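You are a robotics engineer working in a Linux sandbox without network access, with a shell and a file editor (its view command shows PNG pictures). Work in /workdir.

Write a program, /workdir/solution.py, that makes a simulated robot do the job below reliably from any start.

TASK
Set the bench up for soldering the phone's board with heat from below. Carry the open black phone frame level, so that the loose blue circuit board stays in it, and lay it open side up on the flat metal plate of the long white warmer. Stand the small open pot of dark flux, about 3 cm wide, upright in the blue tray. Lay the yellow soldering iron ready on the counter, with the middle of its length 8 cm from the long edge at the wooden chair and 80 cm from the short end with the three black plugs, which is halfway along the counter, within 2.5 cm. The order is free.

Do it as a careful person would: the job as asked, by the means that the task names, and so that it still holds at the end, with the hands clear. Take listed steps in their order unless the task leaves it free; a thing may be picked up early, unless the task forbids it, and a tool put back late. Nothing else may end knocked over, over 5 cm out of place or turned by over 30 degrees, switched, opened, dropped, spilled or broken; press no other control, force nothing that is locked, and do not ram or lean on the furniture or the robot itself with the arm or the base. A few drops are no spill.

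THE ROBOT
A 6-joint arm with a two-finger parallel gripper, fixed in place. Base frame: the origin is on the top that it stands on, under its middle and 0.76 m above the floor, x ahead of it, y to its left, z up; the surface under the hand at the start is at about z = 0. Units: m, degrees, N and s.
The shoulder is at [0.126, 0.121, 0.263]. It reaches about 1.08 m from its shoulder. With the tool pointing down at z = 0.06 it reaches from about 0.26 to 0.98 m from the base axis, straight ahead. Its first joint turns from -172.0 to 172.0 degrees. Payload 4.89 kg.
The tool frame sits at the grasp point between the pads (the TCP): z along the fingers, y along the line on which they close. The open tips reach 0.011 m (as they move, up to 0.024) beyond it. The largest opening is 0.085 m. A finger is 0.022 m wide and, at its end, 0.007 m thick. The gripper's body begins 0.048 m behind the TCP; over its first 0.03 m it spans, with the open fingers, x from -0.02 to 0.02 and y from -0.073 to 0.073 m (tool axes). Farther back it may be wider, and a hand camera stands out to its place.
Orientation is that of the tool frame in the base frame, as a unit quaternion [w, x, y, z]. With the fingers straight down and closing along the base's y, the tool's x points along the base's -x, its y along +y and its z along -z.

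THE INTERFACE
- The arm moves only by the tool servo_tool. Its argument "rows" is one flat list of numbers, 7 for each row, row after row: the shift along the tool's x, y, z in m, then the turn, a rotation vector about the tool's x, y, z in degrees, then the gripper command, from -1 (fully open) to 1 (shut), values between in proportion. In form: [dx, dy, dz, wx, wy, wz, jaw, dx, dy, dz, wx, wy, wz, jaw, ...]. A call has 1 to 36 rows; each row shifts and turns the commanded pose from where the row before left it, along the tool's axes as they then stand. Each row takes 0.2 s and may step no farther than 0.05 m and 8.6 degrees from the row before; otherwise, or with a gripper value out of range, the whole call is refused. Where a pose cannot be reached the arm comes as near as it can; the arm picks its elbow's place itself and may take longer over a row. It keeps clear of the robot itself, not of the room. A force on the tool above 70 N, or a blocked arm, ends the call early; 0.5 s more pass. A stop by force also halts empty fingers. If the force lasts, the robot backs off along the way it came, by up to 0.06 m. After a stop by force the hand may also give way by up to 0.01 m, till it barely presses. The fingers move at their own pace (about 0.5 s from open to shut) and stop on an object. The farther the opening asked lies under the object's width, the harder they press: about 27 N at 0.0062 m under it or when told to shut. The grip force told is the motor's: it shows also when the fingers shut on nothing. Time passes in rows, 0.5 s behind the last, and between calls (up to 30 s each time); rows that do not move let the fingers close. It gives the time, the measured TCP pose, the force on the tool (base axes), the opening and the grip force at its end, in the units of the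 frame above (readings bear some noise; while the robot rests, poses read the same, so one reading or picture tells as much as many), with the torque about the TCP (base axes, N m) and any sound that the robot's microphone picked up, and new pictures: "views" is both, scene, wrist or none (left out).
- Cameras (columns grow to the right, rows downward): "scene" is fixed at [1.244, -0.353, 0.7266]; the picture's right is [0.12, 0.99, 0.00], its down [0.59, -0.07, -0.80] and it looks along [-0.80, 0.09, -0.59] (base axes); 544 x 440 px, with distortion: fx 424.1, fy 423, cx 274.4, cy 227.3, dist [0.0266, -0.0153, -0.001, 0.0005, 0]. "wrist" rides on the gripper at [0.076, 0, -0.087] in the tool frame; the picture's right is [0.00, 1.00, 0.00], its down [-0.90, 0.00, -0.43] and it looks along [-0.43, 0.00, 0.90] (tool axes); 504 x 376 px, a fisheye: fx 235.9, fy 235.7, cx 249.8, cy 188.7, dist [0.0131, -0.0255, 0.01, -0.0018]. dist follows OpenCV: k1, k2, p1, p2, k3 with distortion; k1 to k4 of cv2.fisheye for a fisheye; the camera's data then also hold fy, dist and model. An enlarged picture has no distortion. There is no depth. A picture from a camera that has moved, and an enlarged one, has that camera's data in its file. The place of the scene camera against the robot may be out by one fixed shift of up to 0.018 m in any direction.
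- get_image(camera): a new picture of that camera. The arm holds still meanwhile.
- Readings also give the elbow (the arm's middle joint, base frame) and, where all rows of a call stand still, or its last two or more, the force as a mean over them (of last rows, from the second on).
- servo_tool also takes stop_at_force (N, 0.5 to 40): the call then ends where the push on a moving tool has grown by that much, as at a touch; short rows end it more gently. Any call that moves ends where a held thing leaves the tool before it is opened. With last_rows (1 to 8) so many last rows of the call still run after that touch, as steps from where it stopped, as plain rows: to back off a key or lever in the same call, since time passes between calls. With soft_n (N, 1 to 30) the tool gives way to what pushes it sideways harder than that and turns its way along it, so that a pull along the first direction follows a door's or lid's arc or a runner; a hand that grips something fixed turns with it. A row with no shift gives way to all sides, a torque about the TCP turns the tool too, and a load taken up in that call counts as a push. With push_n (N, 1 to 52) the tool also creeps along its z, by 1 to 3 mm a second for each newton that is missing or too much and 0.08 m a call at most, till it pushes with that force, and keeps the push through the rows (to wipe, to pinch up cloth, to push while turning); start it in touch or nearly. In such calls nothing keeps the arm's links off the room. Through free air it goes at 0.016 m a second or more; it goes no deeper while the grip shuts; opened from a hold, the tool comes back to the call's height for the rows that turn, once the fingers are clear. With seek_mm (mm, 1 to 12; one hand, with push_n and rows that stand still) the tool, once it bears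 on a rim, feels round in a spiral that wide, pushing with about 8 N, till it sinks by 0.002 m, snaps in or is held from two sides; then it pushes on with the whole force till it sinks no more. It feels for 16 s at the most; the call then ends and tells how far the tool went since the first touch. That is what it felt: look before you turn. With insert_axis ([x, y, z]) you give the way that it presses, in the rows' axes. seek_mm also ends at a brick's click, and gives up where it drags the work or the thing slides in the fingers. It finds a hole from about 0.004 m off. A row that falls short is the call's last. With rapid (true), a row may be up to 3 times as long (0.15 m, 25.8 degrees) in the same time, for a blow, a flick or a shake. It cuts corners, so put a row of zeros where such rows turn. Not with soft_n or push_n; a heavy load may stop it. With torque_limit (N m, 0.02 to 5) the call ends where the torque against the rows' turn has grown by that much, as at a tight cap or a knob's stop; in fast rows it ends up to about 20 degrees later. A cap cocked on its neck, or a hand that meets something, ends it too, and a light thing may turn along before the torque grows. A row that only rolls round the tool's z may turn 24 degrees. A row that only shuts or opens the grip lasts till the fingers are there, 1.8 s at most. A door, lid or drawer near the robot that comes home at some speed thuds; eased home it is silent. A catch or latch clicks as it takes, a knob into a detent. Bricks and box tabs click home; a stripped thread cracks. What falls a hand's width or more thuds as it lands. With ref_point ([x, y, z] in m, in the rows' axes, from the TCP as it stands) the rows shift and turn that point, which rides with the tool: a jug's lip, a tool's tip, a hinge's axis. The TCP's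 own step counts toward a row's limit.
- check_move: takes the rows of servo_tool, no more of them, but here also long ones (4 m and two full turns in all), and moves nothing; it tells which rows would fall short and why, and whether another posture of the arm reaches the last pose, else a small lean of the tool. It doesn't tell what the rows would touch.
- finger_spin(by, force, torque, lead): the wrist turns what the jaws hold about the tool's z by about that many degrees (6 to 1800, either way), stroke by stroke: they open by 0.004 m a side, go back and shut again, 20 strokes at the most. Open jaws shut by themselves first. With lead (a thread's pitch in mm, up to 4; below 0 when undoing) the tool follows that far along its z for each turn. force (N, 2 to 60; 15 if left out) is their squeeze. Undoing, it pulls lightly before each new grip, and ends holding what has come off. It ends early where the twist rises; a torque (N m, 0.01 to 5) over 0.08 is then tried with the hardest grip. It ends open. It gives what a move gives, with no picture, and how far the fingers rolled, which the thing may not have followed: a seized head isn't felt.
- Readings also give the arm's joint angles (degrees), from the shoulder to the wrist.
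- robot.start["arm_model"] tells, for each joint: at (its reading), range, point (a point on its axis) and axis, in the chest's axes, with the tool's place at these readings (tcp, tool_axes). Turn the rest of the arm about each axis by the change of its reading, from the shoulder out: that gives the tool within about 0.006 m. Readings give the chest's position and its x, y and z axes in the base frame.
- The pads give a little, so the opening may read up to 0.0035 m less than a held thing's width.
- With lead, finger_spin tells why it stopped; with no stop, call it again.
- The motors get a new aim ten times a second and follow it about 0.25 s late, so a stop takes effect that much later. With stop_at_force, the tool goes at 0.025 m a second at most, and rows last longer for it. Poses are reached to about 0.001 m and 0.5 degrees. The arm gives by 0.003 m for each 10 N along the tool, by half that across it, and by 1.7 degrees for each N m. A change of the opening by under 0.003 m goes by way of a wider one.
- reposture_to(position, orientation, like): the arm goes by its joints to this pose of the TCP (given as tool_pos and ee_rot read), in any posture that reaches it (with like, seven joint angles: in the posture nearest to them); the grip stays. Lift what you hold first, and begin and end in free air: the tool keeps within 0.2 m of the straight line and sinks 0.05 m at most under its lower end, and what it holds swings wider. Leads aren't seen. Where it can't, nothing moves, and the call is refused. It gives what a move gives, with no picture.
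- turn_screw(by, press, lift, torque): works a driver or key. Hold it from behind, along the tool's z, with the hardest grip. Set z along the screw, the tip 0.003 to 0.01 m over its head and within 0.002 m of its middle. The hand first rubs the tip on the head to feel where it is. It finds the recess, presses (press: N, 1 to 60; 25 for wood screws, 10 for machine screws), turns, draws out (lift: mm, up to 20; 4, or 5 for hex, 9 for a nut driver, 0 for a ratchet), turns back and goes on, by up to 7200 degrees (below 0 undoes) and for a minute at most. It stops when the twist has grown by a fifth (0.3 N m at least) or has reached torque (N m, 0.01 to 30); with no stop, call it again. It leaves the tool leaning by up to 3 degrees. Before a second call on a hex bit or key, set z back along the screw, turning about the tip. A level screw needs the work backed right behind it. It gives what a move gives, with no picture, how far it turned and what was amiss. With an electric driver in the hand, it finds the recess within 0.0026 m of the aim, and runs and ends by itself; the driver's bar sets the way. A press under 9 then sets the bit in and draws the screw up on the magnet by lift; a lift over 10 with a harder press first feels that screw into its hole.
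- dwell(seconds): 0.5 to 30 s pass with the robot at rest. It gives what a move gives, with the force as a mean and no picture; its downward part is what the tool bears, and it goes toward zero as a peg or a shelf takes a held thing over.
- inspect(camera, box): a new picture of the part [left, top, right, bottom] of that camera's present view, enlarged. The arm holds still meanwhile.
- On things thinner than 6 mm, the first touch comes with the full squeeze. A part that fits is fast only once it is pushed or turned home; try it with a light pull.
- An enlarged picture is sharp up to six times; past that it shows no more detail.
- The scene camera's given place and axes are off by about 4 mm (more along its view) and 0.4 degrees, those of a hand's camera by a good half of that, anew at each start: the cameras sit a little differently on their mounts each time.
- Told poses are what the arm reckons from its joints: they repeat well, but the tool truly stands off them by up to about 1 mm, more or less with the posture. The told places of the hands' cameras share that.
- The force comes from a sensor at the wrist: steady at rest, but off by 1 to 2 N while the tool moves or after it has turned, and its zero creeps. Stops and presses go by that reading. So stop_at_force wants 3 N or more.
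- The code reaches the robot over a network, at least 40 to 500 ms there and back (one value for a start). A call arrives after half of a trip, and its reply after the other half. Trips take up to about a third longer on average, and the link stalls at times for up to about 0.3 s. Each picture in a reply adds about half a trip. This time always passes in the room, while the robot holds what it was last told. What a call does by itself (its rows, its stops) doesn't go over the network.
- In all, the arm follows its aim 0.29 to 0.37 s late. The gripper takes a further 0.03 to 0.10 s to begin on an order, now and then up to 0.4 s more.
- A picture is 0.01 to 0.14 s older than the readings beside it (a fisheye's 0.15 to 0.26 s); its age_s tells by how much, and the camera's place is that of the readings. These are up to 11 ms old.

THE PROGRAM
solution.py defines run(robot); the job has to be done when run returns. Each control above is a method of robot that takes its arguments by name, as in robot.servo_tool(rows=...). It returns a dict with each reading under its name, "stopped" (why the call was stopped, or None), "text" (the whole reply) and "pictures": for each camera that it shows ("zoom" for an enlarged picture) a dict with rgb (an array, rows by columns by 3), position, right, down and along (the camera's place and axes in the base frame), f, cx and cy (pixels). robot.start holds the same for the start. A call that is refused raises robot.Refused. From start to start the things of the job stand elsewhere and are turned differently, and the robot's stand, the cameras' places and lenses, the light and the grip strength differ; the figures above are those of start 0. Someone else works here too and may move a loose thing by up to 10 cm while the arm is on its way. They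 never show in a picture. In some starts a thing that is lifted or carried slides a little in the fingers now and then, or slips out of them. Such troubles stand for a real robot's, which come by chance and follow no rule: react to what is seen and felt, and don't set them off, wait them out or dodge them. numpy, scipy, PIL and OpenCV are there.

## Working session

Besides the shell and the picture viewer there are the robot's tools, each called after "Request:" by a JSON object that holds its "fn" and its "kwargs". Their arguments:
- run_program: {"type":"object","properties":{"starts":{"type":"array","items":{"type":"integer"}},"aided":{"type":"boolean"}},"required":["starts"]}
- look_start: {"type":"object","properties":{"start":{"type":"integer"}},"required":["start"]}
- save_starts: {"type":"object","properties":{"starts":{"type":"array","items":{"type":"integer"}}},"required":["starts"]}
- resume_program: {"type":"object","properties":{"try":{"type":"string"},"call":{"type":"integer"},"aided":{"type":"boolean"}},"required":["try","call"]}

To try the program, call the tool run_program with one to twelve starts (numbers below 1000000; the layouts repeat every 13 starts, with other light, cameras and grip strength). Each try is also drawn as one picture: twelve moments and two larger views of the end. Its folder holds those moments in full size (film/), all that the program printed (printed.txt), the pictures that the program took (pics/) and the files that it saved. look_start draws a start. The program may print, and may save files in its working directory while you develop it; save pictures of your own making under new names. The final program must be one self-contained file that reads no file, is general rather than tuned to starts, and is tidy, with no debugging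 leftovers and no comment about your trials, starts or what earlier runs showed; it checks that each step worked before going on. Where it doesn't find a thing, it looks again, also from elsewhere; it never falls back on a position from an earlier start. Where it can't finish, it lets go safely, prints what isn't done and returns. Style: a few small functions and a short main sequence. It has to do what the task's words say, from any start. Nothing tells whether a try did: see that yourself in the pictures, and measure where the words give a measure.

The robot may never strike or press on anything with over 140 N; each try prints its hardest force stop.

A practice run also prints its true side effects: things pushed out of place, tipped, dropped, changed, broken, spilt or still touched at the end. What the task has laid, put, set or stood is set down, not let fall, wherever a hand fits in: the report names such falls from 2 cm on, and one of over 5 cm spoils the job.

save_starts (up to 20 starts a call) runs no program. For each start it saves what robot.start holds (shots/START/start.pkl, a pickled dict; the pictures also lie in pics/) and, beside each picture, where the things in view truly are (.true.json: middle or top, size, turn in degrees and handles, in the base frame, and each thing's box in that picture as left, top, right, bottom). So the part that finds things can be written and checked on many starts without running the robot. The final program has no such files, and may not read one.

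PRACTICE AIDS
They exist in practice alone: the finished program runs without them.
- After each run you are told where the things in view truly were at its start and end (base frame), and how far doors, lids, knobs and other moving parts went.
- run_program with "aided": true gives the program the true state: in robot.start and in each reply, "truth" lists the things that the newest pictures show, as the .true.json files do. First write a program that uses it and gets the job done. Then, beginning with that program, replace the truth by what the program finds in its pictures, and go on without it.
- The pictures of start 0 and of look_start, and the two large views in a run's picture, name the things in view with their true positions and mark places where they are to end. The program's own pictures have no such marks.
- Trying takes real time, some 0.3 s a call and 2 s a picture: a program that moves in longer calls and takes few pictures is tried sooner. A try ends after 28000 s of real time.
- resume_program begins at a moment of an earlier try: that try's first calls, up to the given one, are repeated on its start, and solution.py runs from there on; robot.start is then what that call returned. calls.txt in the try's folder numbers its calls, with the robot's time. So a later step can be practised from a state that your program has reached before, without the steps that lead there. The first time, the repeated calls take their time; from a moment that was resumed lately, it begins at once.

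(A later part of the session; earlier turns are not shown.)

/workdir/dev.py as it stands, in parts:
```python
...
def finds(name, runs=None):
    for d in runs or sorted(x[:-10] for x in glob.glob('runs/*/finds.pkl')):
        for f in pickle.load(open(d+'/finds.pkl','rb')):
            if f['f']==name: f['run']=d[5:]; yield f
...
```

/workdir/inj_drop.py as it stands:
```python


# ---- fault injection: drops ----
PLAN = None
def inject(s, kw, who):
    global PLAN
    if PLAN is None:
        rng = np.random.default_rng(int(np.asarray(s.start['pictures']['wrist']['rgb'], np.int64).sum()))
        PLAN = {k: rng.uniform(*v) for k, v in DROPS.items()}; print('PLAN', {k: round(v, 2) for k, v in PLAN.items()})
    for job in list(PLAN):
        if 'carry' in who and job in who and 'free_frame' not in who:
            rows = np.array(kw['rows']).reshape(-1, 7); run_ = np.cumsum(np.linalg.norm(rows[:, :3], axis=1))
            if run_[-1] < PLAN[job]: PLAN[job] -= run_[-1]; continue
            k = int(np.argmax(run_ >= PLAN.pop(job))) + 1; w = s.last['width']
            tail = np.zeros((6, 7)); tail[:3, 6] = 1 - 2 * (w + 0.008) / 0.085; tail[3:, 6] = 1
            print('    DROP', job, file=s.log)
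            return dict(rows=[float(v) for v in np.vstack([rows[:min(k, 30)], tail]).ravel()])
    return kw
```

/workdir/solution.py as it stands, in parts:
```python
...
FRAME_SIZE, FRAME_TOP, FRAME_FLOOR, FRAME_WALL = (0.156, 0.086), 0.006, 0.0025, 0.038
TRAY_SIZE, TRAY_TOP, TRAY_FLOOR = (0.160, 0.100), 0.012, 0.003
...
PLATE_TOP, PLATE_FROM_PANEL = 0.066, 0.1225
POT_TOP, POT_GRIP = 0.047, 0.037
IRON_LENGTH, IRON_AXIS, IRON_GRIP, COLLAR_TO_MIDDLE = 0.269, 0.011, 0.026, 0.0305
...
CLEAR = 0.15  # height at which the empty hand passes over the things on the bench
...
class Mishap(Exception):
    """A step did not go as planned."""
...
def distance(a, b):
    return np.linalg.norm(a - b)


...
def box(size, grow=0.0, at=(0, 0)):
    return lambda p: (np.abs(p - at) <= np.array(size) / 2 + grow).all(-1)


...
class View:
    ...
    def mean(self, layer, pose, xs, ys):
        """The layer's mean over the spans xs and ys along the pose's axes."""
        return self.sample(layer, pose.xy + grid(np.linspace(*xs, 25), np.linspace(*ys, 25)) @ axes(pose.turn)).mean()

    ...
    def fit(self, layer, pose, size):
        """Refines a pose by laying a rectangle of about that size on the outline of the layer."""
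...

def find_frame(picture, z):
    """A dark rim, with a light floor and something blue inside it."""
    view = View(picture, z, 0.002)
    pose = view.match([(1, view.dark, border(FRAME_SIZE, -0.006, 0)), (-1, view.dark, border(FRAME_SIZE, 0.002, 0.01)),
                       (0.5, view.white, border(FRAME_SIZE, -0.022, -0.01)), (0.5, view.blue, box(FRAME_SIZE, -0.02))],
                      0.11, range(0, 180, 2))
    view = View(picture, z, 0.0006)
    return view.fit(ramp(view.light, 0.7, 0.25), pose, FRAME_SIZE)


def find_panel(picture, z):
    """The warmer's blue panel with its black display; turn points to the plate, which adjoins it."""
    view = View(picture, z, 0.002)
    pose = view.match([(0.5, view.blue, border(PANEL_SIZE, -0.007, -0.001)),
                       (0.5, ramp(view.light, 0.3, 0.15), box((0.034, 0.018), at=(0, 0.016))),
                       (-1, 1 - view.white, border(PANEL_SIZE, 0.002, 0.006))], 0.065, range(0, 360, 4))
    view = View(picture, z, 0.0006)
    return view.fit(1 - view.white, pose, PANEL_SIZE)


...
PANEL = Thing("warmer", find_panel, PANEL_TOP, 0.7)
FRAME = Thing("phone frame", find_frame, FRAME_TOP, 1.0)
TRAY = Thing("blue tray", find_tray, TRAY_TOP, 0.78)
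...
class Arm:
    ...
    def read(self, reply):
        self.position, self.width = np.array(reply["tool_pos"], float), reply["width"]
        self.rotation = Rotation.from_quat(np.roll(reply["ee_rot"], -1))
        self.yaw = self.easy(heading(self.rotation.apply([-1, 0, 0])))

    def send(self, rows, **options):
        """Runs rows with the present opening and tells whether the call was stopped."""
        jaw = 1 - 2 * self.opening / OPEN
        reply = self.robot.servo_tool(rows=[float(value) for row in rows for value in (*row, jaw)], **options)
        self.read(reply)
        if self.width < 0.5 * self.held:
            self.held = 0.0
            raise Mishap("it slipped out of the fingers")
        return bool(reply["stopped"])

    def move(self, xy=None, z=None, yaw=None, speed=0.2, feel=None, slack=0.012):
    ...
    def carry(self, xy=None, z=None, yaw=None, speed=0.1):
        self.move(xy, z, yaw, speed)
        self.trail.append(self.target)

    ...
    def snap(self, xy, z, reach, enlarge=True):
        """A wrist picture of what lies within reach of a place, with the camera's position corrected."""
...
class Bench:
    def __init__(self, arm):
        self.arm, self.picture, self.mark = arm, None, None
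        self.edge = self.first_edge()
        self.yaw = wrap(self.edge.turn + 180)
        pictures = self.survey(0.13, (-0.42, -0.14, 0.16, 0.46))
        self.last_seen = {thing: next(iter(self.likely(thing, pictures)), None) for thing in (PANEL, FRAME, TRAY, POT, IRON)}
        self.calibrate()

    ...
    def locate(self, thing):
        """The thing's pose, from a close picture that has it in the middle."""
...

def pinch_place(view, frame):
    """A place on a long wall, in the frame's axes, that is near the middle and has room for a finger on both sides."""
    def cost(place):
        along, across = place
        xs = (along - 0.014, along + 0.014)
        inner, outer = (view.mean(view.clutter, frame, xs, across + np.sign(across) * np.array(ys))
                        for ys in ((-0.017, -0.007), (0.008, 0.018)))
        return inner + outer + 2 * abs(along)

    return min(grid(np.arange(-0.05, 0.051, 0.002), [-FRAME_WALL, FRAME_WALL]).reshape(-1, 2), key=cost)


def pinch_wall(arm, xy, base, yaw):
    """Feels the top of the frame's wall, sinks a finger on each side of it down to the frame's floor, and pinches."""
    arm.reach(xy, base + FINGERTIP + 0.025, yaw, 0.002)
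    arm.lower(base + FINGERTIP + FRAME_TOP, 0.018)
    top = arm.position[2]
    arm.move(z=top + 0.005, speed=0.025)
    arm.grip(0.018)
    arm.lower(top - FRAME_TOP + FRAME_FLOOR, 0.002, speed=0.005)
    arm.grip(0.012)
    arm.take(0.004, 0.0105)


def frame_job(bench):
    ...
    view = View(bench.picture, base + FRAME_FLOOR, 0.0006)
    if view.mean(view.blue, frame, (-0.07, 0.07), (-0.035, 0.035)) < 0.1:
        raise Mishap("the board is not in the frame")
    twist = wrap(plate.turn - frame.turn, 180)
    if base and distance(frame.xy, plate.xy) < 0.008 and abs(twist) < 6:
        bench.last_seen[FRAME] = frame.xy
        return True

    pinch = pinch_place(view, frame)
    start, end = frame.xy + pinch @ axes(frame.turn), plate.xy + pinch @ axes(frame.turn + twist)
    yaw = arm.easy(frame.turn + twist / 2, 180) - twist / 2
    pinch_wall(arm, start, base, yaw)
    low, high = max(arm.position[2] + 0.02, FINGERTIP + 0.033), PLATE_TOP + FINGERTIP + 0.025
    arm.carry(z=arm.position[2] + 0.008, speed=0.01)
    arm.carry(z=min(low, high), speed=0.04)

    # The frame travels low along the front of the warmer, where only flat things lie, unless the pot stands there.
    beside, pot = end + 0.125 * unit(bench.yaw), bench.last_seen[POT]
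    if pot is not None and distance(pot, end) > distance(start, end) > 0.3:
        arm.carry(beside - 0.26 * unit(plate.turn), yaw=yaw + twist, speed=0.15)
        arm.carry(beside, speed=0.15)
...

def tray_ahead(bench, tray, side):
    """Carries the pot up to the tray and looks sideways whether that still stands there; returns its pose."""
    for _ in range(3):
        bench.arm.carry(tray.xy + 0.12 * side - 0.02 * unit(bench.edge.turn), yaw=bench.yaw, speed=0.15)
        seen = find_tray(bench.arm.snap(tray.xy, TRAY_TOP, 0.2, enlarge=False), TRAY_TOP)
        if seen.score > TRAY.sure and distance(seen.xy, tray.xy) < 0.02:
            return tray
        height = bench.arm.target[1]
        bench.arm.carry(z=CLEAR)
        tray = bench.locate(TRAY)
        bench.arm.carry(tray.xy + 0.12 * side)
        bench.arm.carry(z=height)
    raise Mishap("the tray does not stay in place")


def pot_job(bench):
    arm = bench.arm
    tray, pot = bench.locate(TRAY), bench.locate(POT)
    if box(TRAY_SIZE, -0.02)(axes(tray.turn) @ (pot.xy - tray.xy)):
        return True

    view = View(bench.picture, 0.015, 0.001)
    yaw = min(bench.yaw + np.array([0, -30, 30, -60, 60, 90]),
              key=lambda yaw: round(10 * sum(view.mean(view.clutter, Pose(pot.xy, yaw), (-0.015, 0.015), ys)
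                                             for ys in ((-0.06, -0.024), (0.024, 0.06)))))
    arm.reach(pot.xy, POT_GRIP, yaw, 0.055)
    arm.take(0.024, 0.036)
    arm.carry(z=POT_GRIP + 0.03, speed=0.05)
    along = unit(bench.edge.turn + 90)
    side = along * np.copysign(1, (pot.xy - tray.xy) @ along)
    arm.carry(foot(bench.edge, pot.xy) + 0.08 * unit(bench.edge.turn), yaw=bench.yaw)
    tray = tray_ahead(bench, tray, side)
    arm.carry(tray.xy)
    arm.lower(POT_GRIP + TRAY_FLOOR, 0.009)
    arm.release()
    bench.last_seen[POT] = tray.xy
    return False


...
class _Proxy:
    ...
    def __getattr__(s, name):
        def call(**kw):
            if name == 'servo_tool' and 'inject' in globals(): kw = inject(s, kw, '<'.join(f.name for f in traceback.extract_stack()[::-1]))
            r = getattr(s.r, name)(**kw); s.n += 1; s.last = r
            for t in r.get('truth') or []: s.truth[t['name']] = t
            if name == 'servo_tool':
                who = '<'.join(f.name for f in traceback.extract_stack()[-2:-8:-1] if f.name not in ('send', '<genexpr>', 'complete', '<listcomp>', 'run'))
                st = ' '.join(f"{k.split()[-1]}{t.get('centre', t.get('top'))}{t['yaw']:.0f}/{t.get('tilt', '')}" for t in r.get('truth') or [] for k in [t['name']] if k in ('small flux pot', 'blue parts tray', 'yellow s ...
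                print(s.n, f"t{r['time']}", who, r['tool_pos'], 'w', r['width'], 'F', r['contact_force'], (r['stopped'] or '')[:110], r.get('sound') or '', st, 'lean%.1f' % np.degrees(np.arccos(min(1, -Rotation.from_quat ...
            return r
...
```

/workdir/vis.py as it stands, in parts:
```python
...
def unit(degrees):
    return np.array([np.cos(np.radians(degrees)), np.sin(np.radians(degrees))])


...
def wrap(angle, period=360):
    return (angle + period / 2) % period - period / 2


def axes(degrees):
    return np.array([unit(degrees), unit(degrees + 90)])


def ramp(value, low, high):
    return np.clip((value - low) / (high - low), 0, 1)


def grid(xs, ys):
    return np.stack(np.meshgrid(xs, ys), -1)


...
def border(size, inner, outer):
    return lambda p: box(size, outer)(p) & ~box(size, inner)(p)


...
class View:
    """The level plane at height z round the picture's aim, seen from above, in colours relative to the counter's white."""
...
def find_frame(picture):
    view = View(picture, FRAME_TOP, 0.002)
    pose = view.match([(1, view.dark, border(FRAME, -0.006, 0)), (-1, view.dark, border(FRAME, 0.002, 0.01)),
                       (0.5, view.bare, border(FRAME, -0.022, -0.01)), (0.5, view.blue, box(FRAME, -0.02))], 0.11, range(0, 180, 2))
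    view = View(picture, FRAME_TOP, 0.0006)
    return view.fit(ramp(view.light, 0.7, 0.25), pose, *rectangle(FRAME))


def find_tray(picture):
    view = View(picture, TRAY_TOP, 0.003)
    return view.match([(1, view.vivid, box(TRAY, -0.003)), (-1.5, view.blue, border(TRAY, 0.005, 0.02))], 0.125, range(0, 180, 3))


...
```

View /workdir/drop.png

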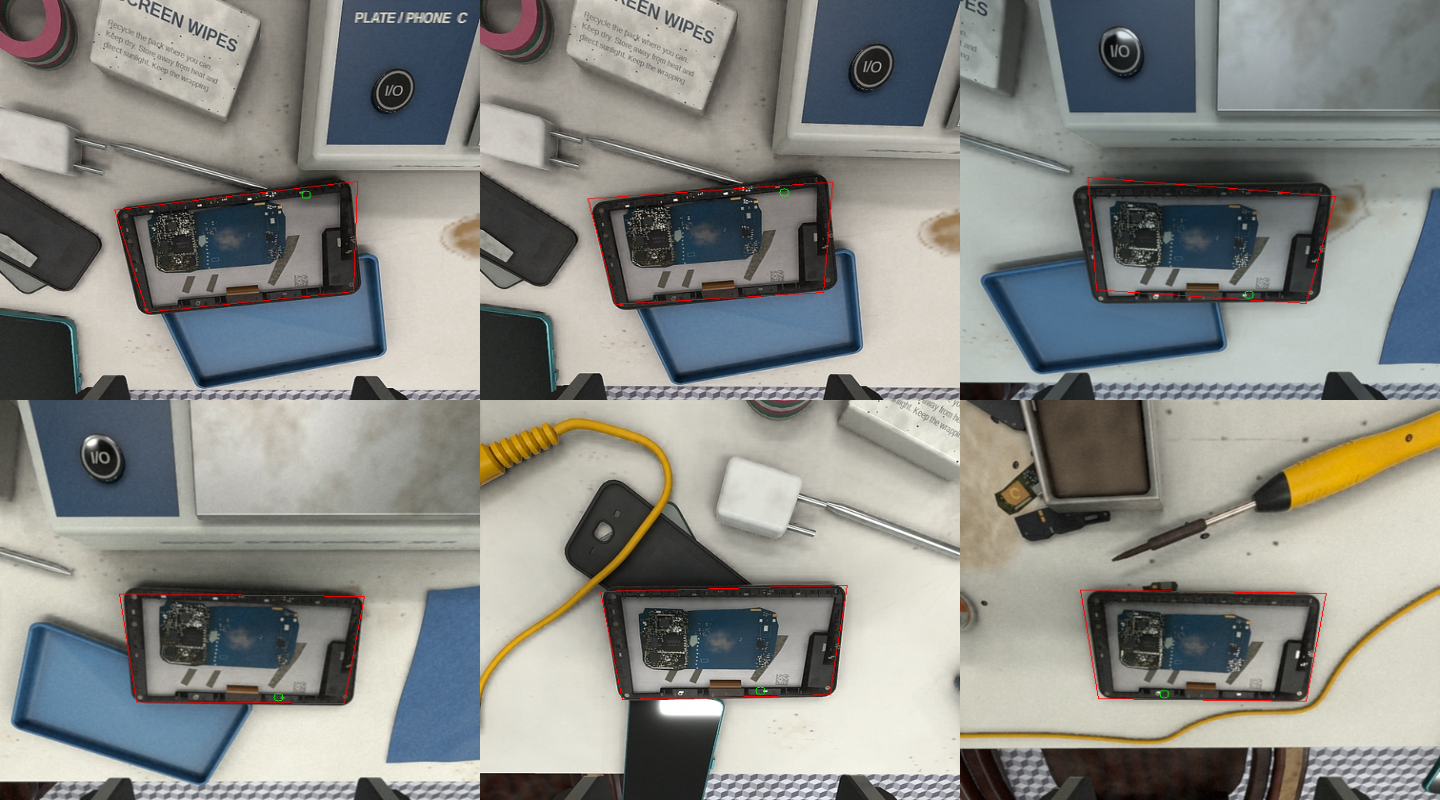

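```bash
cd /workdir && python - <<'E'
s=open('main.py').read()
def rep(a,b):
    global s
    assert s.count(a)==1,(s.count(a),a)
    s=s.replace(a,b)
rep("POT_TOP, POT_GRIP = 0.047, 0.037","POT_TOP, POT_GRIP = 0.047, 0.046")
rep(s[s.index("def find_frame(picture, z):"):s.index("def find_panel(")],'''def find_frame(picture, z):
    """A dark rim, with a light floor and something blue inside it; it may lie on something flat."""
    def match(z):
        view = View(picture, z, 0.002)
        return view.match([(1, view.dark, border(FRAME_SIZE, -0.006, 0)), (-1, view.dark, border(FRAME_SIZE, 0.002, 0.01)),
                           (0.5, view.white, border(FRAME_SIZE, -0.022, -0.01)), (0.5, view.blue, box(FRAME_SIZE, -0.02))],
                          0.11, range(0, 180, 2))

    pose, z = max(((match(z), z) for z in (z, z + 0.012)), key=lambda found: found[0].score)
    view = View(picture, z, 0.0006)
    return view.fit(ramp(view.light, 0.7, 0.25), pose, FRAME_SIZE)


''')
rep('''        if self.width < 0.5 * self.held:
            self.held = 0.0
            raise Mishap("it slipped out of the fingers")
        return bool(reply["stopped"])
''','''        parted = "left the tool" in (reply["stopped"] or "")
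        if self.held and (parted or self.width < 0.5 * self.held):
            self.held = 0.0
            raise Mishap("it slipped out of the fingers")
        return bool(reply["stopped"]) and not parted
''')
rep(s[s.index("def pinch_place(view, frame):"):s.index("def pinch_wall(")],'''def pinch_place(view, frame, plate, failed):
    """A place on a long wall, in the frame's axes, that is near the middle and has room for a finger on both sides."""
    def cost(place):
        along, across = place
        xs, outward = (along - 0.014, along + 0.014), np.sign(across)
        inner = view.mean(view.clutter, frame, xs, across + outward * np.array([-0.017, -0.007]))
        outer = view.mean(view.clutter * (1 - view.blue), frame, xs, across + outward * np.array([0.008, 0.018]))
        by_warmer = box((0.38, 0.22))(axes(plate.turn) @ (frame.xy + place @ axes(frame.turn) - plate.xy))
        return inner + outer + 2 * abs(along) + 2 * by_warmer + sum(0.2 * (distance(place, old) < 0.01) for old in failed)

    return min(grid(np.arange(-0.05, 0.051, 0.002), [-FRAME_WALL, FRAME_WALL]).reshape(-1, 2), key=cost)


''')
rep("pinch = pinch_place(view, frame)","pinch = pinch_place(view, frame, plate, bench.failed_pinches)")
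rep("    pinch_wall(arm, start, base, yaw)\n","    bench.failed_pinches.append(pinch)\n    pinch_wall(arm, start, base, yaw)\n    bench.failed_pinches.clear()\n")
rep("self.arm, self.picture, self.mark = arm, None, None","self.arm, self.picture, self.mark, self.failed_pinches = arm, None, None, []")
rep(s[s.index("def tray_ahead("):s.index("def pot_job(")],'''def tray_ahead(bench, tray, side):
    """Carries the pot up to the tray and looks sideways whether that still stands there; returns its pose."""
    bench.arm.carry(tray.xy + 0.12 * side - 0.02 * unit(bench.edge.turn), yaw=bench.yaw, speed=0.15)
    seen = find_tray(bench.arm.snap(tray.xy, TRAY_TOP, 0.2, enlarge=False), TRAY_TOP)
    if seen.score > TRAY.sure and distance(seen.xy, tray.xy) < 0.02:
        return tray
    bench.arm.carry(z=CLEAR)
    return bench.locate(TRAY)


''')
open('main.py','w').write(s)
w=open('devwrap.py').read()
w=w.replace("s.n += 1; s.last = r","s.n += 1; s.last = r if 'width' in r else getattr(s, 'last', None)")
open('devwrap.py','w').write(w)
E
cat > t6.py <<'E'
import pickle,glob,numpy as np,time,sys
import main as M, main_v1 as M1
from multiprocessing import Pool
def work(d):
    out=[]; seen=set()
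    for x in pickle.load(open(d,'rb')):
        if x['f']!='find_frame' or 'phone frame' not in x['truth']: continue
        p=x['picture']; t=x['truth']['phone frame']; c=np.array(t['centre'])
        key=(tuple(p['aim'].round(2)),round(p['reach'],2),tuple(c.round(2)))
        if key in seen or p['reach']>0.2: continue
        seen.add(key); z=x['args'][0]
        a=M1.find_frame(p,z); t0=time.time(); b=M.find_frame(p,z); dt=time.time()-t0
        there=np.linalg.norm(c[:2]-p['aim'])<0.05
        out.append((d[5:-10],x['n'],there,c[2],t.get('tilt',0),a.score,b.score,np.linalg.norm(a.xy-c[:2])*1000,np.linalg.norm(b.xy-c[:2])*1000,M.wrap(a.turn-t['yaw'],180),M.wrap(b.turn-t['yaw'],180),np.linalg.norm(a.xy-b.xy)*1000,dt))
    return out
R=sum(Pool(4).map(work,sorted(glob.glob('runs/02[345]_*/finds.pkl'))),[])
T=[r for r in R if r[2] and (r[3]<0.005 or r[3]>0.06)]
print('nominal',len(T),'min score',min(r[6] for r in T),'changed',sum(r[11]>0.01 for r in T),'max change',max(r[11] for r in T),'err',np.mean([r[7] for r in T]),np.mean([r[8] for r in T]),'time',np.mean([r[12] for r in R]))
for r in R:
    if r[2] and 0.005<=r[3]<=0.06: print(r[:2],*np.round(r[3:11],3))
F=[r for r in R if not r[2]]; print('false max',max(r[5] for r in F),max(r[6] for r in F))
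E
nproc; timeout 550 python t6.py
```

```text
2
nominal 49 min score 1.0774025917053223 changed 0 max change 0.0 err 1.1796890631783896 1.1796890631783896 time 3.2972183446494903
('025_start40', 111) 0.014 9.0 1.156 1.156 4.789 4.789 1.468 1.468
('025_start42', 112) 0.011 2.0 1.115 1.115 0.734 0.734 -0.058 -0.058
('025_start43', 111) 0.014 12.0 1.183 1.183 2.404 2.404 -0.981 -0.981
('025_start44', 114) 0.009 3.0 1.185 1.185 2.996 2.996 1.233 1.233
('025_start45', 111) 0.019 0.0 0.964 1.144 3.371 1.736 -5.179 0.427
('025_start45', 142) 0.019 0.0 0.974 1.163 6.011 1.605 0.751 0.447
false max 0.7902038097381592 0.8029499650001526
```

```bash
cd /workdir && sed -i 's/FRAME = Thing("phone frame", find_frame, FRAME_TOP, 1.0)/FRAME = Thing("phone frame", find_frame, FRAME_TOP, 0.95)/' main.py && (cat main.py devwrap.py inj_drop.py; echo "DROPS = {'frame_job': (0.05, 0.68), 'pot_job': (0.05, 0.8), 'iron_job': (0.02, 0.14)}") > solution.py; python -c "import solution"
```

```text
(no output)
```

Request:
{"fn": "run_program", "kwargs": {"starts": [41,43,45,47,48], "aided": true}}

```text
start 41: the program ran to its end; ended at 480 s after 263 calls; force stops 0; side effects: none; picture: runs/026_start41/film.png
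truly, at the start (base frame, m): phone frame middle [0.332, -0.523, 0.003], turned 43.0 degrees; warming plate top [0.648, 0.028, 0.066], turned 45.0 degrees; small flux pot middle [0.221, -0.572, 0.024], turned 82.0 degrees; blue parts tray top [0.75, -0.146, 0.003], turned -63.0 degrees; yellow soldering iron middle [0.329, -0.401, 0.011], turned -104.0 degrees; repair counter top [0.269, -0.523, 0.0], turned 45.0 degrees; bath lid middle [0.452, 0.113, 0.103], turned to -0.0 degrees (shut 0.0, open 100.0); warmer key middle [0.576, -0.078, 0.056], slid to -0.0 (shut 0.0, open 0.002); screen warmer middle [0.624, 0.005, 0.033], turned 45.0 degrees; bath start key middle [0.392, 0.023, 0.072], slid to -0.0 (shut 0.0, open 0.002); screen warmer plug middle [0.77, 0.162, 0.115], turned -45.0 degrees; ultrasonic bath middle [0.43, 0.097, 0.049], turned 45.0 degrees; battery charger plug middle [0.696, 0.236, 0.115], turned -45.0 degrees; battery charger cord middle [0.584, 0.121, 0.012]; white wipes box middle [0.481, -0.124, 0.009], turned 23.0 degrees; battery charger middle [0.404, -0.071, 0.012], turned 45.0 degrees
truly, at the end (base frame, m): phone frame middle [0.645, 0.025, 0.069], turned 45.0 degrees; warming plate top [0.648, 0.028, 0.066], turned 45.0 degrees; small flux pot middle [0.75, -0.148, 0.028], turned -10.0 degrees; blue parts tray top [0.75, -0.146, 0.003], turned -63.0 degrees; yellow soldering iron middle [0.38, -0.496, 0.011], turned -111.0 degrees; repair counter top [0.269, -0.523, 0.0], turned 45.0 degrees; tiny port board middle [0.278, -0.509, 0.001], turned 45.0 degrees; burnt flux crumb middle [0.276, -0.466, 0.001], turned 60.0 degrees; teal phone middle [0.558, -0.408, 0.004], turned 35.0 degrees; burnt brown sponge middle [0.204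, -0.475, 0.01]; black speaker module middle [0.21, -0.518, 0.002], turned 58.0 degrees; brass wool middle [0.175, -0.445, 0.025], turned 47.0 degrees; green charging board middle [0.184, -0.52, 0.001], turned 77.0 degrees; metal shield plate middle [0.476, -0.299, 0.005], turned 7.0 degrees; silver precision screwdriver middle [0.255, -0.34, 0.005], turned 63.0 degrees; glass screen guard middle [0.462, -0.292, 0.001], turned -16.0 degrees
truly, parts that move: bath lid turns from 0 (shut) to 100 (open) degrees: -0 at the start, -0 to -0 on the way, -0 at the end; warmer key slides from 0 (shut) to 2 (open) mm: -0 at the start, -0 to -0 on the way, -0 at the end; bath start key slides from 0 (shut) to 2 (open) mm: -0 at the start, -0 to -0 on the way, -0 at the end; phone side key slides from 0 (shut) to 1 (open) mm: -0 at the start, -0 to -0 on the way, -0 at the end; iron switch turns from -12 (shut) to 12 (open) degrees: -12 at the start, -12 to -12 on the way, -12 at the end; top steel drawer slides from 0 (shut) to 465 (open) mm: 0 at the start, 0 to 0 on the way, 0 at the end
PLAN {'frame_job': 0.46, 'pot_job': 0.69, 'iron_job': 0.09}
Trouble with the phone frame on the warmer's plate: it slipped out of the fingers.
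Trouble with the flux pot in the blue tray: it slipped out of the fingers.
Trouble with the soldering iron at its mark: it slipped out of the fingers.
All done.

start 43: the program ran to its end; ended at 866 s after 609 calls; force stops 0; side effects: none; picture: runs/026_start43/film.png
truly, at the start (base frame, m): phone frame middle [0.332, -0.452, 0.003], turned 43.0 degrees; warming plate top [0.648, 0.099, 0.066], turned 45.0 degrees; small flux pot middle [0.223, -0.595, 0.024], turned 50.0 degrees; blue parts tray top [0.659, -0.146, 0.003], turned 60.0 degrees; yellow soldering iron middle [0.329, -0.331, 0.011], turned -104.0 degrees; repair counter top [0.269, -0.453, 0.0], turned 45.0 degrees; warmer key middle [0.576, -0.008, 0.056], slid to -0.0 (shut 0.0, open 0.002); screen warmer middle [0.624, 0.076, 0.033], turned 45.0 degrees; bath lid middle [0.452, 0.184, 0.103], turned to -0.0 degrees (shut 0.0, open 100.0); bath start key middle [0.392, 0.093, 0.072], slid to -0.0 (shut 0.0, open 0.002); white wipes box middle [0.481, -0.054, 0.009], turned 23.0 degrees; steel pry rod middle [0.528, -0.097, 0.003], turned 27.0 degrees; battery charger middle [0.404, -0.001, 0.012], turned 45.0 degrees; blue parts tray middle [0.659, -0.146, 0.008], turned 60.0 degrees; screen warmer plug middle [0.77, 0.233, 0.115], turned -45.0 degrees; ultrasonic bath middle [0.43, 0.168, 0.049], turned 45.0 degrees
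truly, at the end (base frame, m): phone frame middle [0.644, 0.097, 0.069], turned 45.0 degrees; small flux pot middle [0.65, -0.13, 0.028], turned 56.0 degrees; blue parts tray top [0.65, -0.129, 0.003], turned 65.0 degrees; yellow soldering iron middle [0.379, -0.423, 0.011], turned -110.0 degrees; repair counter top [0.269, -0.453, 0.0], turned 45.0 degrees; tiny port board middle [0.278, -0.438, 0.001], turned 45.0 degrees; burnt flux crumb middle [0.276, -0.395, 0.001], turned 60.0 degrees; teal phone middle [0.558, -0.338, 0.004], turned 35.0 degrees; burnt brown sponge middle [0.204, -0.404, 0.01]; black speaker module middle [0.21, -0.448, 0.002], turned 58.0 degrees; brass wool middle [0.175, -0.374, 0.025], turned 47.0 degrees; green charging board middle [0.184, -0.449, 0.001], turned 77.0 degrees; silver precision screwdriver middle [0.255, -0.269, 0.005], turned 63.0 degrees; metal shield plate middle [0.476, -0.229, 0.005], turned 7.0 degrees; glass screen guard middle [0.462, -0.221, 0.001], turned -16.0 degrees; grey iron stand middle [0.163, -0.366, 0.039], turned 47.0 degrees
truly, parts that move: warmer key slides from 0 (shut) to 2 (open) mm: -0 at the start, -0 to -0 on the way, -0 at the end; bath lid turns from 0 (shut) to 100 (open) degrees: -0 at the start, -0 to -0 on the way, -0 at the end; bath start key slides from 0 (shut) to 2 (open) mm: -0 at the start, -0 to -0 on the way, -0 at the end; phone side key slides from 0 (shut) to 1 (open) mm: -0 at the start, -0 to -0 on the way, -0 at the end; iron switch turns from -12 (shut) to 12 (open) degrees: -12 at the start, -12 to -12 on the way, -12 at the end; light switch turns from -12 (shut) to 12 (open) degrees: 12 at the start, 12 to 12 on the way, 12 at the end; tweezer leg turns from 0 (shut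) to 3 (open) degrees: -0 at the start, -0 to -0 on the way, -0 at the end; alcohol spray trigger turns from 0 (shut) to 20 (open) degrees: -0 at the start, -0 to -0 on the way, -0 at the end
PLAN {'frame_job': 0.46, 'pot_job': 0.09, 'iron_job': 0.11}
Trouble with the phone frame on the warmer's plate: it slipped out of the fingers.
Trouble with the phone frame on the warmer's plate: the hand was not borne at the expected height.
Trouble with the phone frame on the warmer's plate: the hand was not borne at the expected height.
Trouble with the phone frame on the warmer's plate: the fingers did not get hold of it.
Trouble with the phone frame on the warmer's plate: the hand was not borne at the expected height.
Trouble with the flux pot in the blue tray: the blue tray was not found.
Trouble with the flux pot in the blue tray: the blue tray was not found.
Trouble with the flux pot in the blue tray: the blue tray was not found.
Trouble with the flux pot in the blue tray: the blue tray was not found.
Trouble with the flux pot in the blue tray: the blue tray was not found.
Trouble with the soldering iron at its mark: it slipped out of the fingers.
Trouble with the phone frame on the warmer's plate: the hand was not borne at the expected height.
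Trouble with the flux pot in the blue tray: it slipped out of the fingers.
All done.

start 45: the program ran to its end; ended at 648 s after 472 calls; force stops 0; side effects: none; picture: runs/026_start45/film.png
truly, at the start (base frame, m): phone frame middle [0.403, -0.452, 0.003], turned 43.0 degrees; warming plate top [0.718, 0.099, 0.066], turned 45.0 degrees; small flux pot middle [0.341, -0.555, 0.024], turned 117.0 degrees; blue parts tray top [0.731, -0.142, 0.003], turned -125.0 degrees; yellow soldering iron middle [0.4, -0.331, 0.011], turned -104.0 degrees; repair counter top [0.339, -0.453, 0.0], turned 45.0 degrees; white wall charger middle [0.535, -0.144, 0.011], turned 30.0 degrees; striped tape roll middle [0.49, -0.097, 0.009], turned 45.0 degrees; black back cover middle [0.528, -0.216, 0.003], turned 7.0 degrees; glass screen guard middle [0.532, -0.221, 0.001], turned -16.0 degrees; metal shield plate middle [0.547, -0.229, 0.005], turned 7.0 degrees; tweezer leg middle [0.365, -0.083, 0.004], turned to -0.0 degrees (shut 0.0, open 3.0); steel tweezers middle [0.364, -0.079, 0.004], turned 31.0 degrees; white wipes box middle [0.552, -0.054, 0.009], turned 23.0 degrees; steel pry rod middle [0.599, -0.097, 0.003], turned 27.0 degrees; battery charger middle [0.474, -0.001, 0.012], turned 45.0 degrees
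truly, at the end (base frame, m): phone frame middle [0.716, 0.098, 0.069], turned 46.0 degrees; warming plate top [0.718, 0.099, 0.066], turned 45.0 degrees; small flux pot middle [0.733, -0.144, 0.027], turned 89.0 degrees; blue parts tray top [0.731, -0.142, 0.003], turned -125.0 degrees; yellow soldering iron middle [0.454, -0.422, 0.011], turned -110.0 degrees; repair counter top [0.339, -0.453, 0.0], turned 45.0 degrees; tiny port board middle [0.349, -0.439, 0.001], turned 45.0 degrees; burnt flux crumb middle [0.347, -0.395, 0.001], turned 60.0 degrees; teal phone middle [0.629, -0.338, 0.004], turned 35.0 degrees; burnt brown sponge middle [0.275, -0.404, 0.01]; black speaker module middle [0.28, -0.448, 0.002], turned 58.0 degrees; brass wool middle [0.245, -0.374, 0.025], turned 47.0 degrees; metal shield plate middle [0.547, -0.229, 0.005], turned 7.0 degrees; green charging board middle [0.255, -0.449, 0.001], turned 77.0 degrees; silver precision screwdriver middle [0.326, -0.269, 0.005], turned 63.0 degrees; glass screen guard middle [0.532, -0.221, 0.001], turned -16.0 degrees
truly, parts that move: tweezer leg turns from 0 (shut) to 3 (open) degrees: -0 at the start, -0 to -0 on the way, -0 at the end; warmer key slides from 0 (shut) to 2 (open) mm: -0 at the start, -0 to -0 on the way, -0 at the end; phone side key slides from 0 (shut) to 1 (open) mm: -0 at the start, -0 to -0 on the way, -0 at the end; iron switch turns from -12 (shut) to 12 (open) degrees: -12 at the start, -12 to -12 on the way, -12 at the end; bath start key slides from 0 (shut) to 2 (open) mm: -0 at the start, -0 to -0 on the way, -0 at the end; bath lid turns from 0 (shut) to 100 (open) degrees: -0 at the start, -0 to -0 on the way, -0 at the end; light switch turns from -12 (shut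) to 12 (open) degrees: 12 at the start, 12 to 12 on the way, 12 at the end; top steel drawer slides from 0 (shut) to 465 (open) mm: 0 at the start, 0 to 0 on the way, 0 at the end
PLAN {'frame_job': 0.55, 'pot_job': 0.31, 'iron_job': 0.03}
Trouble with the phone frame on the warmer's plate: it slipped out of the fingers.
Trouble with the phone frame on the warmer's plate: the hand was not borne at the expected height.
Trouble with the phone frame on the warmer's plate: the hand was not borne at the expected height.
Trouble with the phone frame on the warmer's plate: the hand was not borne at the expected height.
Trouble with the phone frame on the warmer's plate: the hand was not borne at the expected height.
Trouble with the flux pot in the blue tray: it slipped out of the fingers.
Trouble with the flux pot in the blue tray: the blue tray was not found.
Trouble with the flux pot in the blue tray: the blue tray was not found.
Trouble with the flux pot in the blue tray: the blue tray was not found.
Trouble with the soldering iron at its mark: it slipped out of the fingers.
All done.

start 47: the program ran to its end; ended at 1038 s after 563 calls; force stops 0; side effects: none; picture: runs/026_start47/film.png
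truly, at the start (base frame, m): phone frame middle [0.368, -0.488, 0.003], turned 43.0 degrees; warming plate top [0.683, 0.064, 0.066], turned 45.0 degrees; small flux pot middle [0.298, -0.647, 0.024], turned -133.0 degrees; blue parts tray top [0.699, -0.162, 0.003], turned -139.0 degrees; yellow soldering iron middle [0.365, -0.366, 0.011], turned -104.0 degrees; repair counter top [0.304, -0.488, 0.0], turned 45.0 degrees; bath start key middle [0.427, 0.058, 0.072], slid to -0.0 (shut 0.0, open 0.002); bath lid middle [0.488, 0.149, 0.103], turned to -0.0 degrees (shut 0.0, open 100.0); warmer key middle [0.612, -0.043, 0.056], slid to -0.0 (shut 0.0, open 0.002); battery charger middle [0.439, -0.036, 0.012], turned 45.0 degrees; white wipes box middle [0.516, -0.089, 0.009], turned 23.0 degrees; striped tape roll middle [0.455, -0.132, 0.009], turned 45.0 degrees; ultrasonic bath middle [0.465, 0.133, 0.049], turned 45.0 degrees; white wall charger middle [0.5, -0.179, 0.011], turned 30.0 degrees; steel pry rod middle [0.564, -0.132, 0.003], turned 27.0 degrees; screen warmer middle [0.66, 0.04, 0.033], turned 45.0 degrees
truly, at the end (base frame, m): phone frame middle [0.591, -0.185, 0.014], turned 35.0 degrees; warming plate top [0.683, 0.064, 0.066], turned 45.0 degrees; small flux pot middle [0.714, -0.172, 0.028], turned -74.0 degrees; blue parts tray top [0.715, -0.173, 0.003], turned -135.0 degrees; yellow soldering iron middle [0.418, -0.46, 0.011], turned -110.0 degrees; repair counter top [0.304, -0.488, 0.0], turned 45.0 degrees; tiny port board middle [0.313, -0.474, 0.001], turned 45.0 degrees; burnt flux crumb middle [0.311, -0.431, 0.001], turned 60.0 degrees; teal phone middle [0.593, -0.373, 0.004], turned 35.0 degrees; burnt brown sponge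 middle [0.24, -0.439, 0.01]; black speaker module middle [0.245, -0.483, 0.002], turned 58.0 degrees; brass wool middle [0.21, -0.409, 0.025], turned 47.0 degrees; green charging board middle [0.22, -0.484, 0.001], turned 77.0 degrees; metal shield plate middle [0.512, -0.263, 0.005], turned 6.0 degrees; silver precision screwdriver middle [0.29, -0.304, 0.005], turned 63.0 degrees; glass screen guard middle [0.497, -0.256, 0.001], turned -16.0 degrees
truly, parts that move: bath start key slides from 0 (shut) to 2 (open) mm: -0 at the start, -0 to -0 on the way, -0 at the end; bath lid turns from 0 (shut) to 100 (open) degrees: -0 at the start, -0 to -0 on the way, -0 at the end; warmer key slides from 0 (shut) to 2 (open) mm: -0 at the start, -0 to -0 on the way, -0 at the end; phone side key slides from 0 (shut) to 1 (open) mm: -0 at the start, -0 to -0 on the way, -0 at the end; iron switch turns from -12 (shut) to 12 (open) degrees: -12 at the start, -12 to -12 on the way, -12 at the end; light switch turns from -12 (shut) to 12 (open) degrees: 12 at the start, 12 to 12 on the way, 12 at the end; tweezer leg turns from 0 (shut) to 3 (open) degrees: -0 at the start, -0 to -0 on the way, -0 at the end; alcohol spray trigger turns from 0 (shut) to 20 (open) degrees: -0 at the start, -0 to -0 on the way, -0 at the end
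PLAN {'frame_job': 0.39, 'pot_job': 0.21, 'iron_job': 0.13}
Trouble with the phone frame on the warmer's plate: it slipped out of the fingers.
Trouble with the phone frame on the warmer's plate: the hand was not borne at the expected height.
Trouble with the phone frame on the warmer's plate: the fingers did not get hold of it.
Trouble with the phone frame on the warmer's plate: the hand was not borne at the expected height.
Trouble with the phone frame on the warmer's plate: it slipped out of the fingers.
Trouble with the flux pot in the blue tray: it slipped out of the fingers.
Trouble with the flux pot in the blue tray: the blue tray was not found.
Trouble with the flux pot in the blue tray: the blue tray was not found.
Trouble with the flux pot in the blue tray: the blue tray was not found.
Trouble with the soldering iron at its mark: it slipped out of the fingers.
Trouble with the phone frame on the warmer's plate: the hand was not borne at the expected height.
Trouble with the phone frame on the warmer's plate: the hand was not borne at the expected height.
Trouble with the phone frame on the warmer's plate: the hand was not borne at the expected height.
Trouble with the phone frame on the warmer's plate: the hand was not borne at the expected height.
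Trouble with the phone frame on the warmer's plate: the hand was not borne at the expected height.
Not done: the phone frame on the warmer's plate.

start 48: the program ran to its end; ended at 420 s after 246 calls; force stops 0; side effects: none; picture: runs/026_start48/film.png
truly, at the start (base frame, m): phone frame middle [0.438, -0.417, 0.003], turned 43.0 degrees; warming plate top [0.754, 0.134, 0.066], turned 45.0 degrees; small flux pot middle [0.375, -0.542, 0.024], turned -86.0 degrees; blue parts tray top [0.733, -0.166, 0.003], turned 143.0 degrees; yellow soldering iron middle [0.435, -0.295, 0.011], turned -104.0 degrees; repair counter top [0.375, -0.417, 0.0], turned 45.0 degrees; metal shield plate middle [0.582, -0.193, 0.005], turned 7.0 degrees; black back cover middle [0.564, -0.18, 0.003], turned 7.0 degrees; glass screen guard middle [0.568, -0.186, 0.001], turned -16.0 degrees; white wall charger middle [0.571, -0.109, 0.011], turned 30.0 degrees; teal phone middle [0.664, -0.302, 0.004], turned 35.0 degrees; striped tape roll middle [0.525, -0.062, 0.009], turned 45.0 degrees; blue parts tray middle [0.733, -0.166, 0.008], turned 143.0 degrees; steel pry rod middle [0.634, -0.062, 0.003], turned 27.0 degrees; white wipes box middle [0.587, -0.019, 0.009], turned 23.0 degrees; silver precision screwdriver middle [0.361, -0.234, 0.005], turned 63.0 degrees
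truly, at the end (base frame, m): phone frame middle [0.755, 0.138, 0.069], turned 45.0 degrees; warming plate top [0.754, 0.134, 0.066], turned 45.0 degrees; small flux pot middle [0.732, -0.167, 0.028], turned -83.0 degrees; blue parts tray top [0.734, -0.167, 0.003], turned 143.0 degrees; yellow soldering iron middle [0.487, -0.389, 0.011], turned -110.0 degrees; repair counter top [0.375, -0.417, 0.0], turned 45.0 degrees; tiny port board middle [0.384, -0.403, 0.001], turned 45.0 degrees; burnt flux crumb middle [0.382, -0.36, 0.001], turned 60.0 degrees; teal phone middle [0.664, -0.302, 0.004], turned 35.0 degrees; burnt brown sponge middle [0.31, -0.369, 0.01]; black speaker module middle [0.316, -0.412, 0.002], turned 58.0 degrees; brass wool middle [0.281, -0.339, 0.025], turned 47.0 degrees; green charging board middle [0.29, -0.414, 0.001], turned 77.0 degrees; metal shield plate middle [0.582, -0.193, 0.005], turned 7.0 degrees; silver precision screwdriver middle [0.361, -0.234, 0.005], turned 63.0 degrees; glass screen guard middle [0.568, -0.186, 0.001], turned -16.0 degrees
truly, parts that move: warmer key slides from 0 (shut) to 2 (open) mm: -0 at the start, -0 to -0 on the way, -0 at the end; phone side key slides from 0 (shut) to 1 (open) mm: -0 at the start, -0 to -0 on the way, -0 at the end; iron switch turns from -12 (shut) to 12 (open) degrees: -12 at the start, -12 to -12 on the way, -12 at the end; light switch turns from -12 (shut) to 12 (open) degrees: 12 at the start, 12 to 12 on the way, 12 at the end; bath start key slides from 0 (shut) to 2 (open) mm: -0 at the start, -0 to -0 on the way, -0 at the end; bath lid turns from 0 (shut) to 100 (open) degrees: -0 at the start, -0 to -0 on the way, -0 at the end
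PLAN {'frame_job': 0.5, 'pot_job': 0.61, 'iron_job': 0.08}
Trouble with the phone frame on the warmer's plate: it slipped out of the fingers.
Trouble with the phone frame on the warmer's plate: it slipped out of the fingers.
Trouble with the soldering iron at its mark: it slipped out of the fingers.
All done.
```

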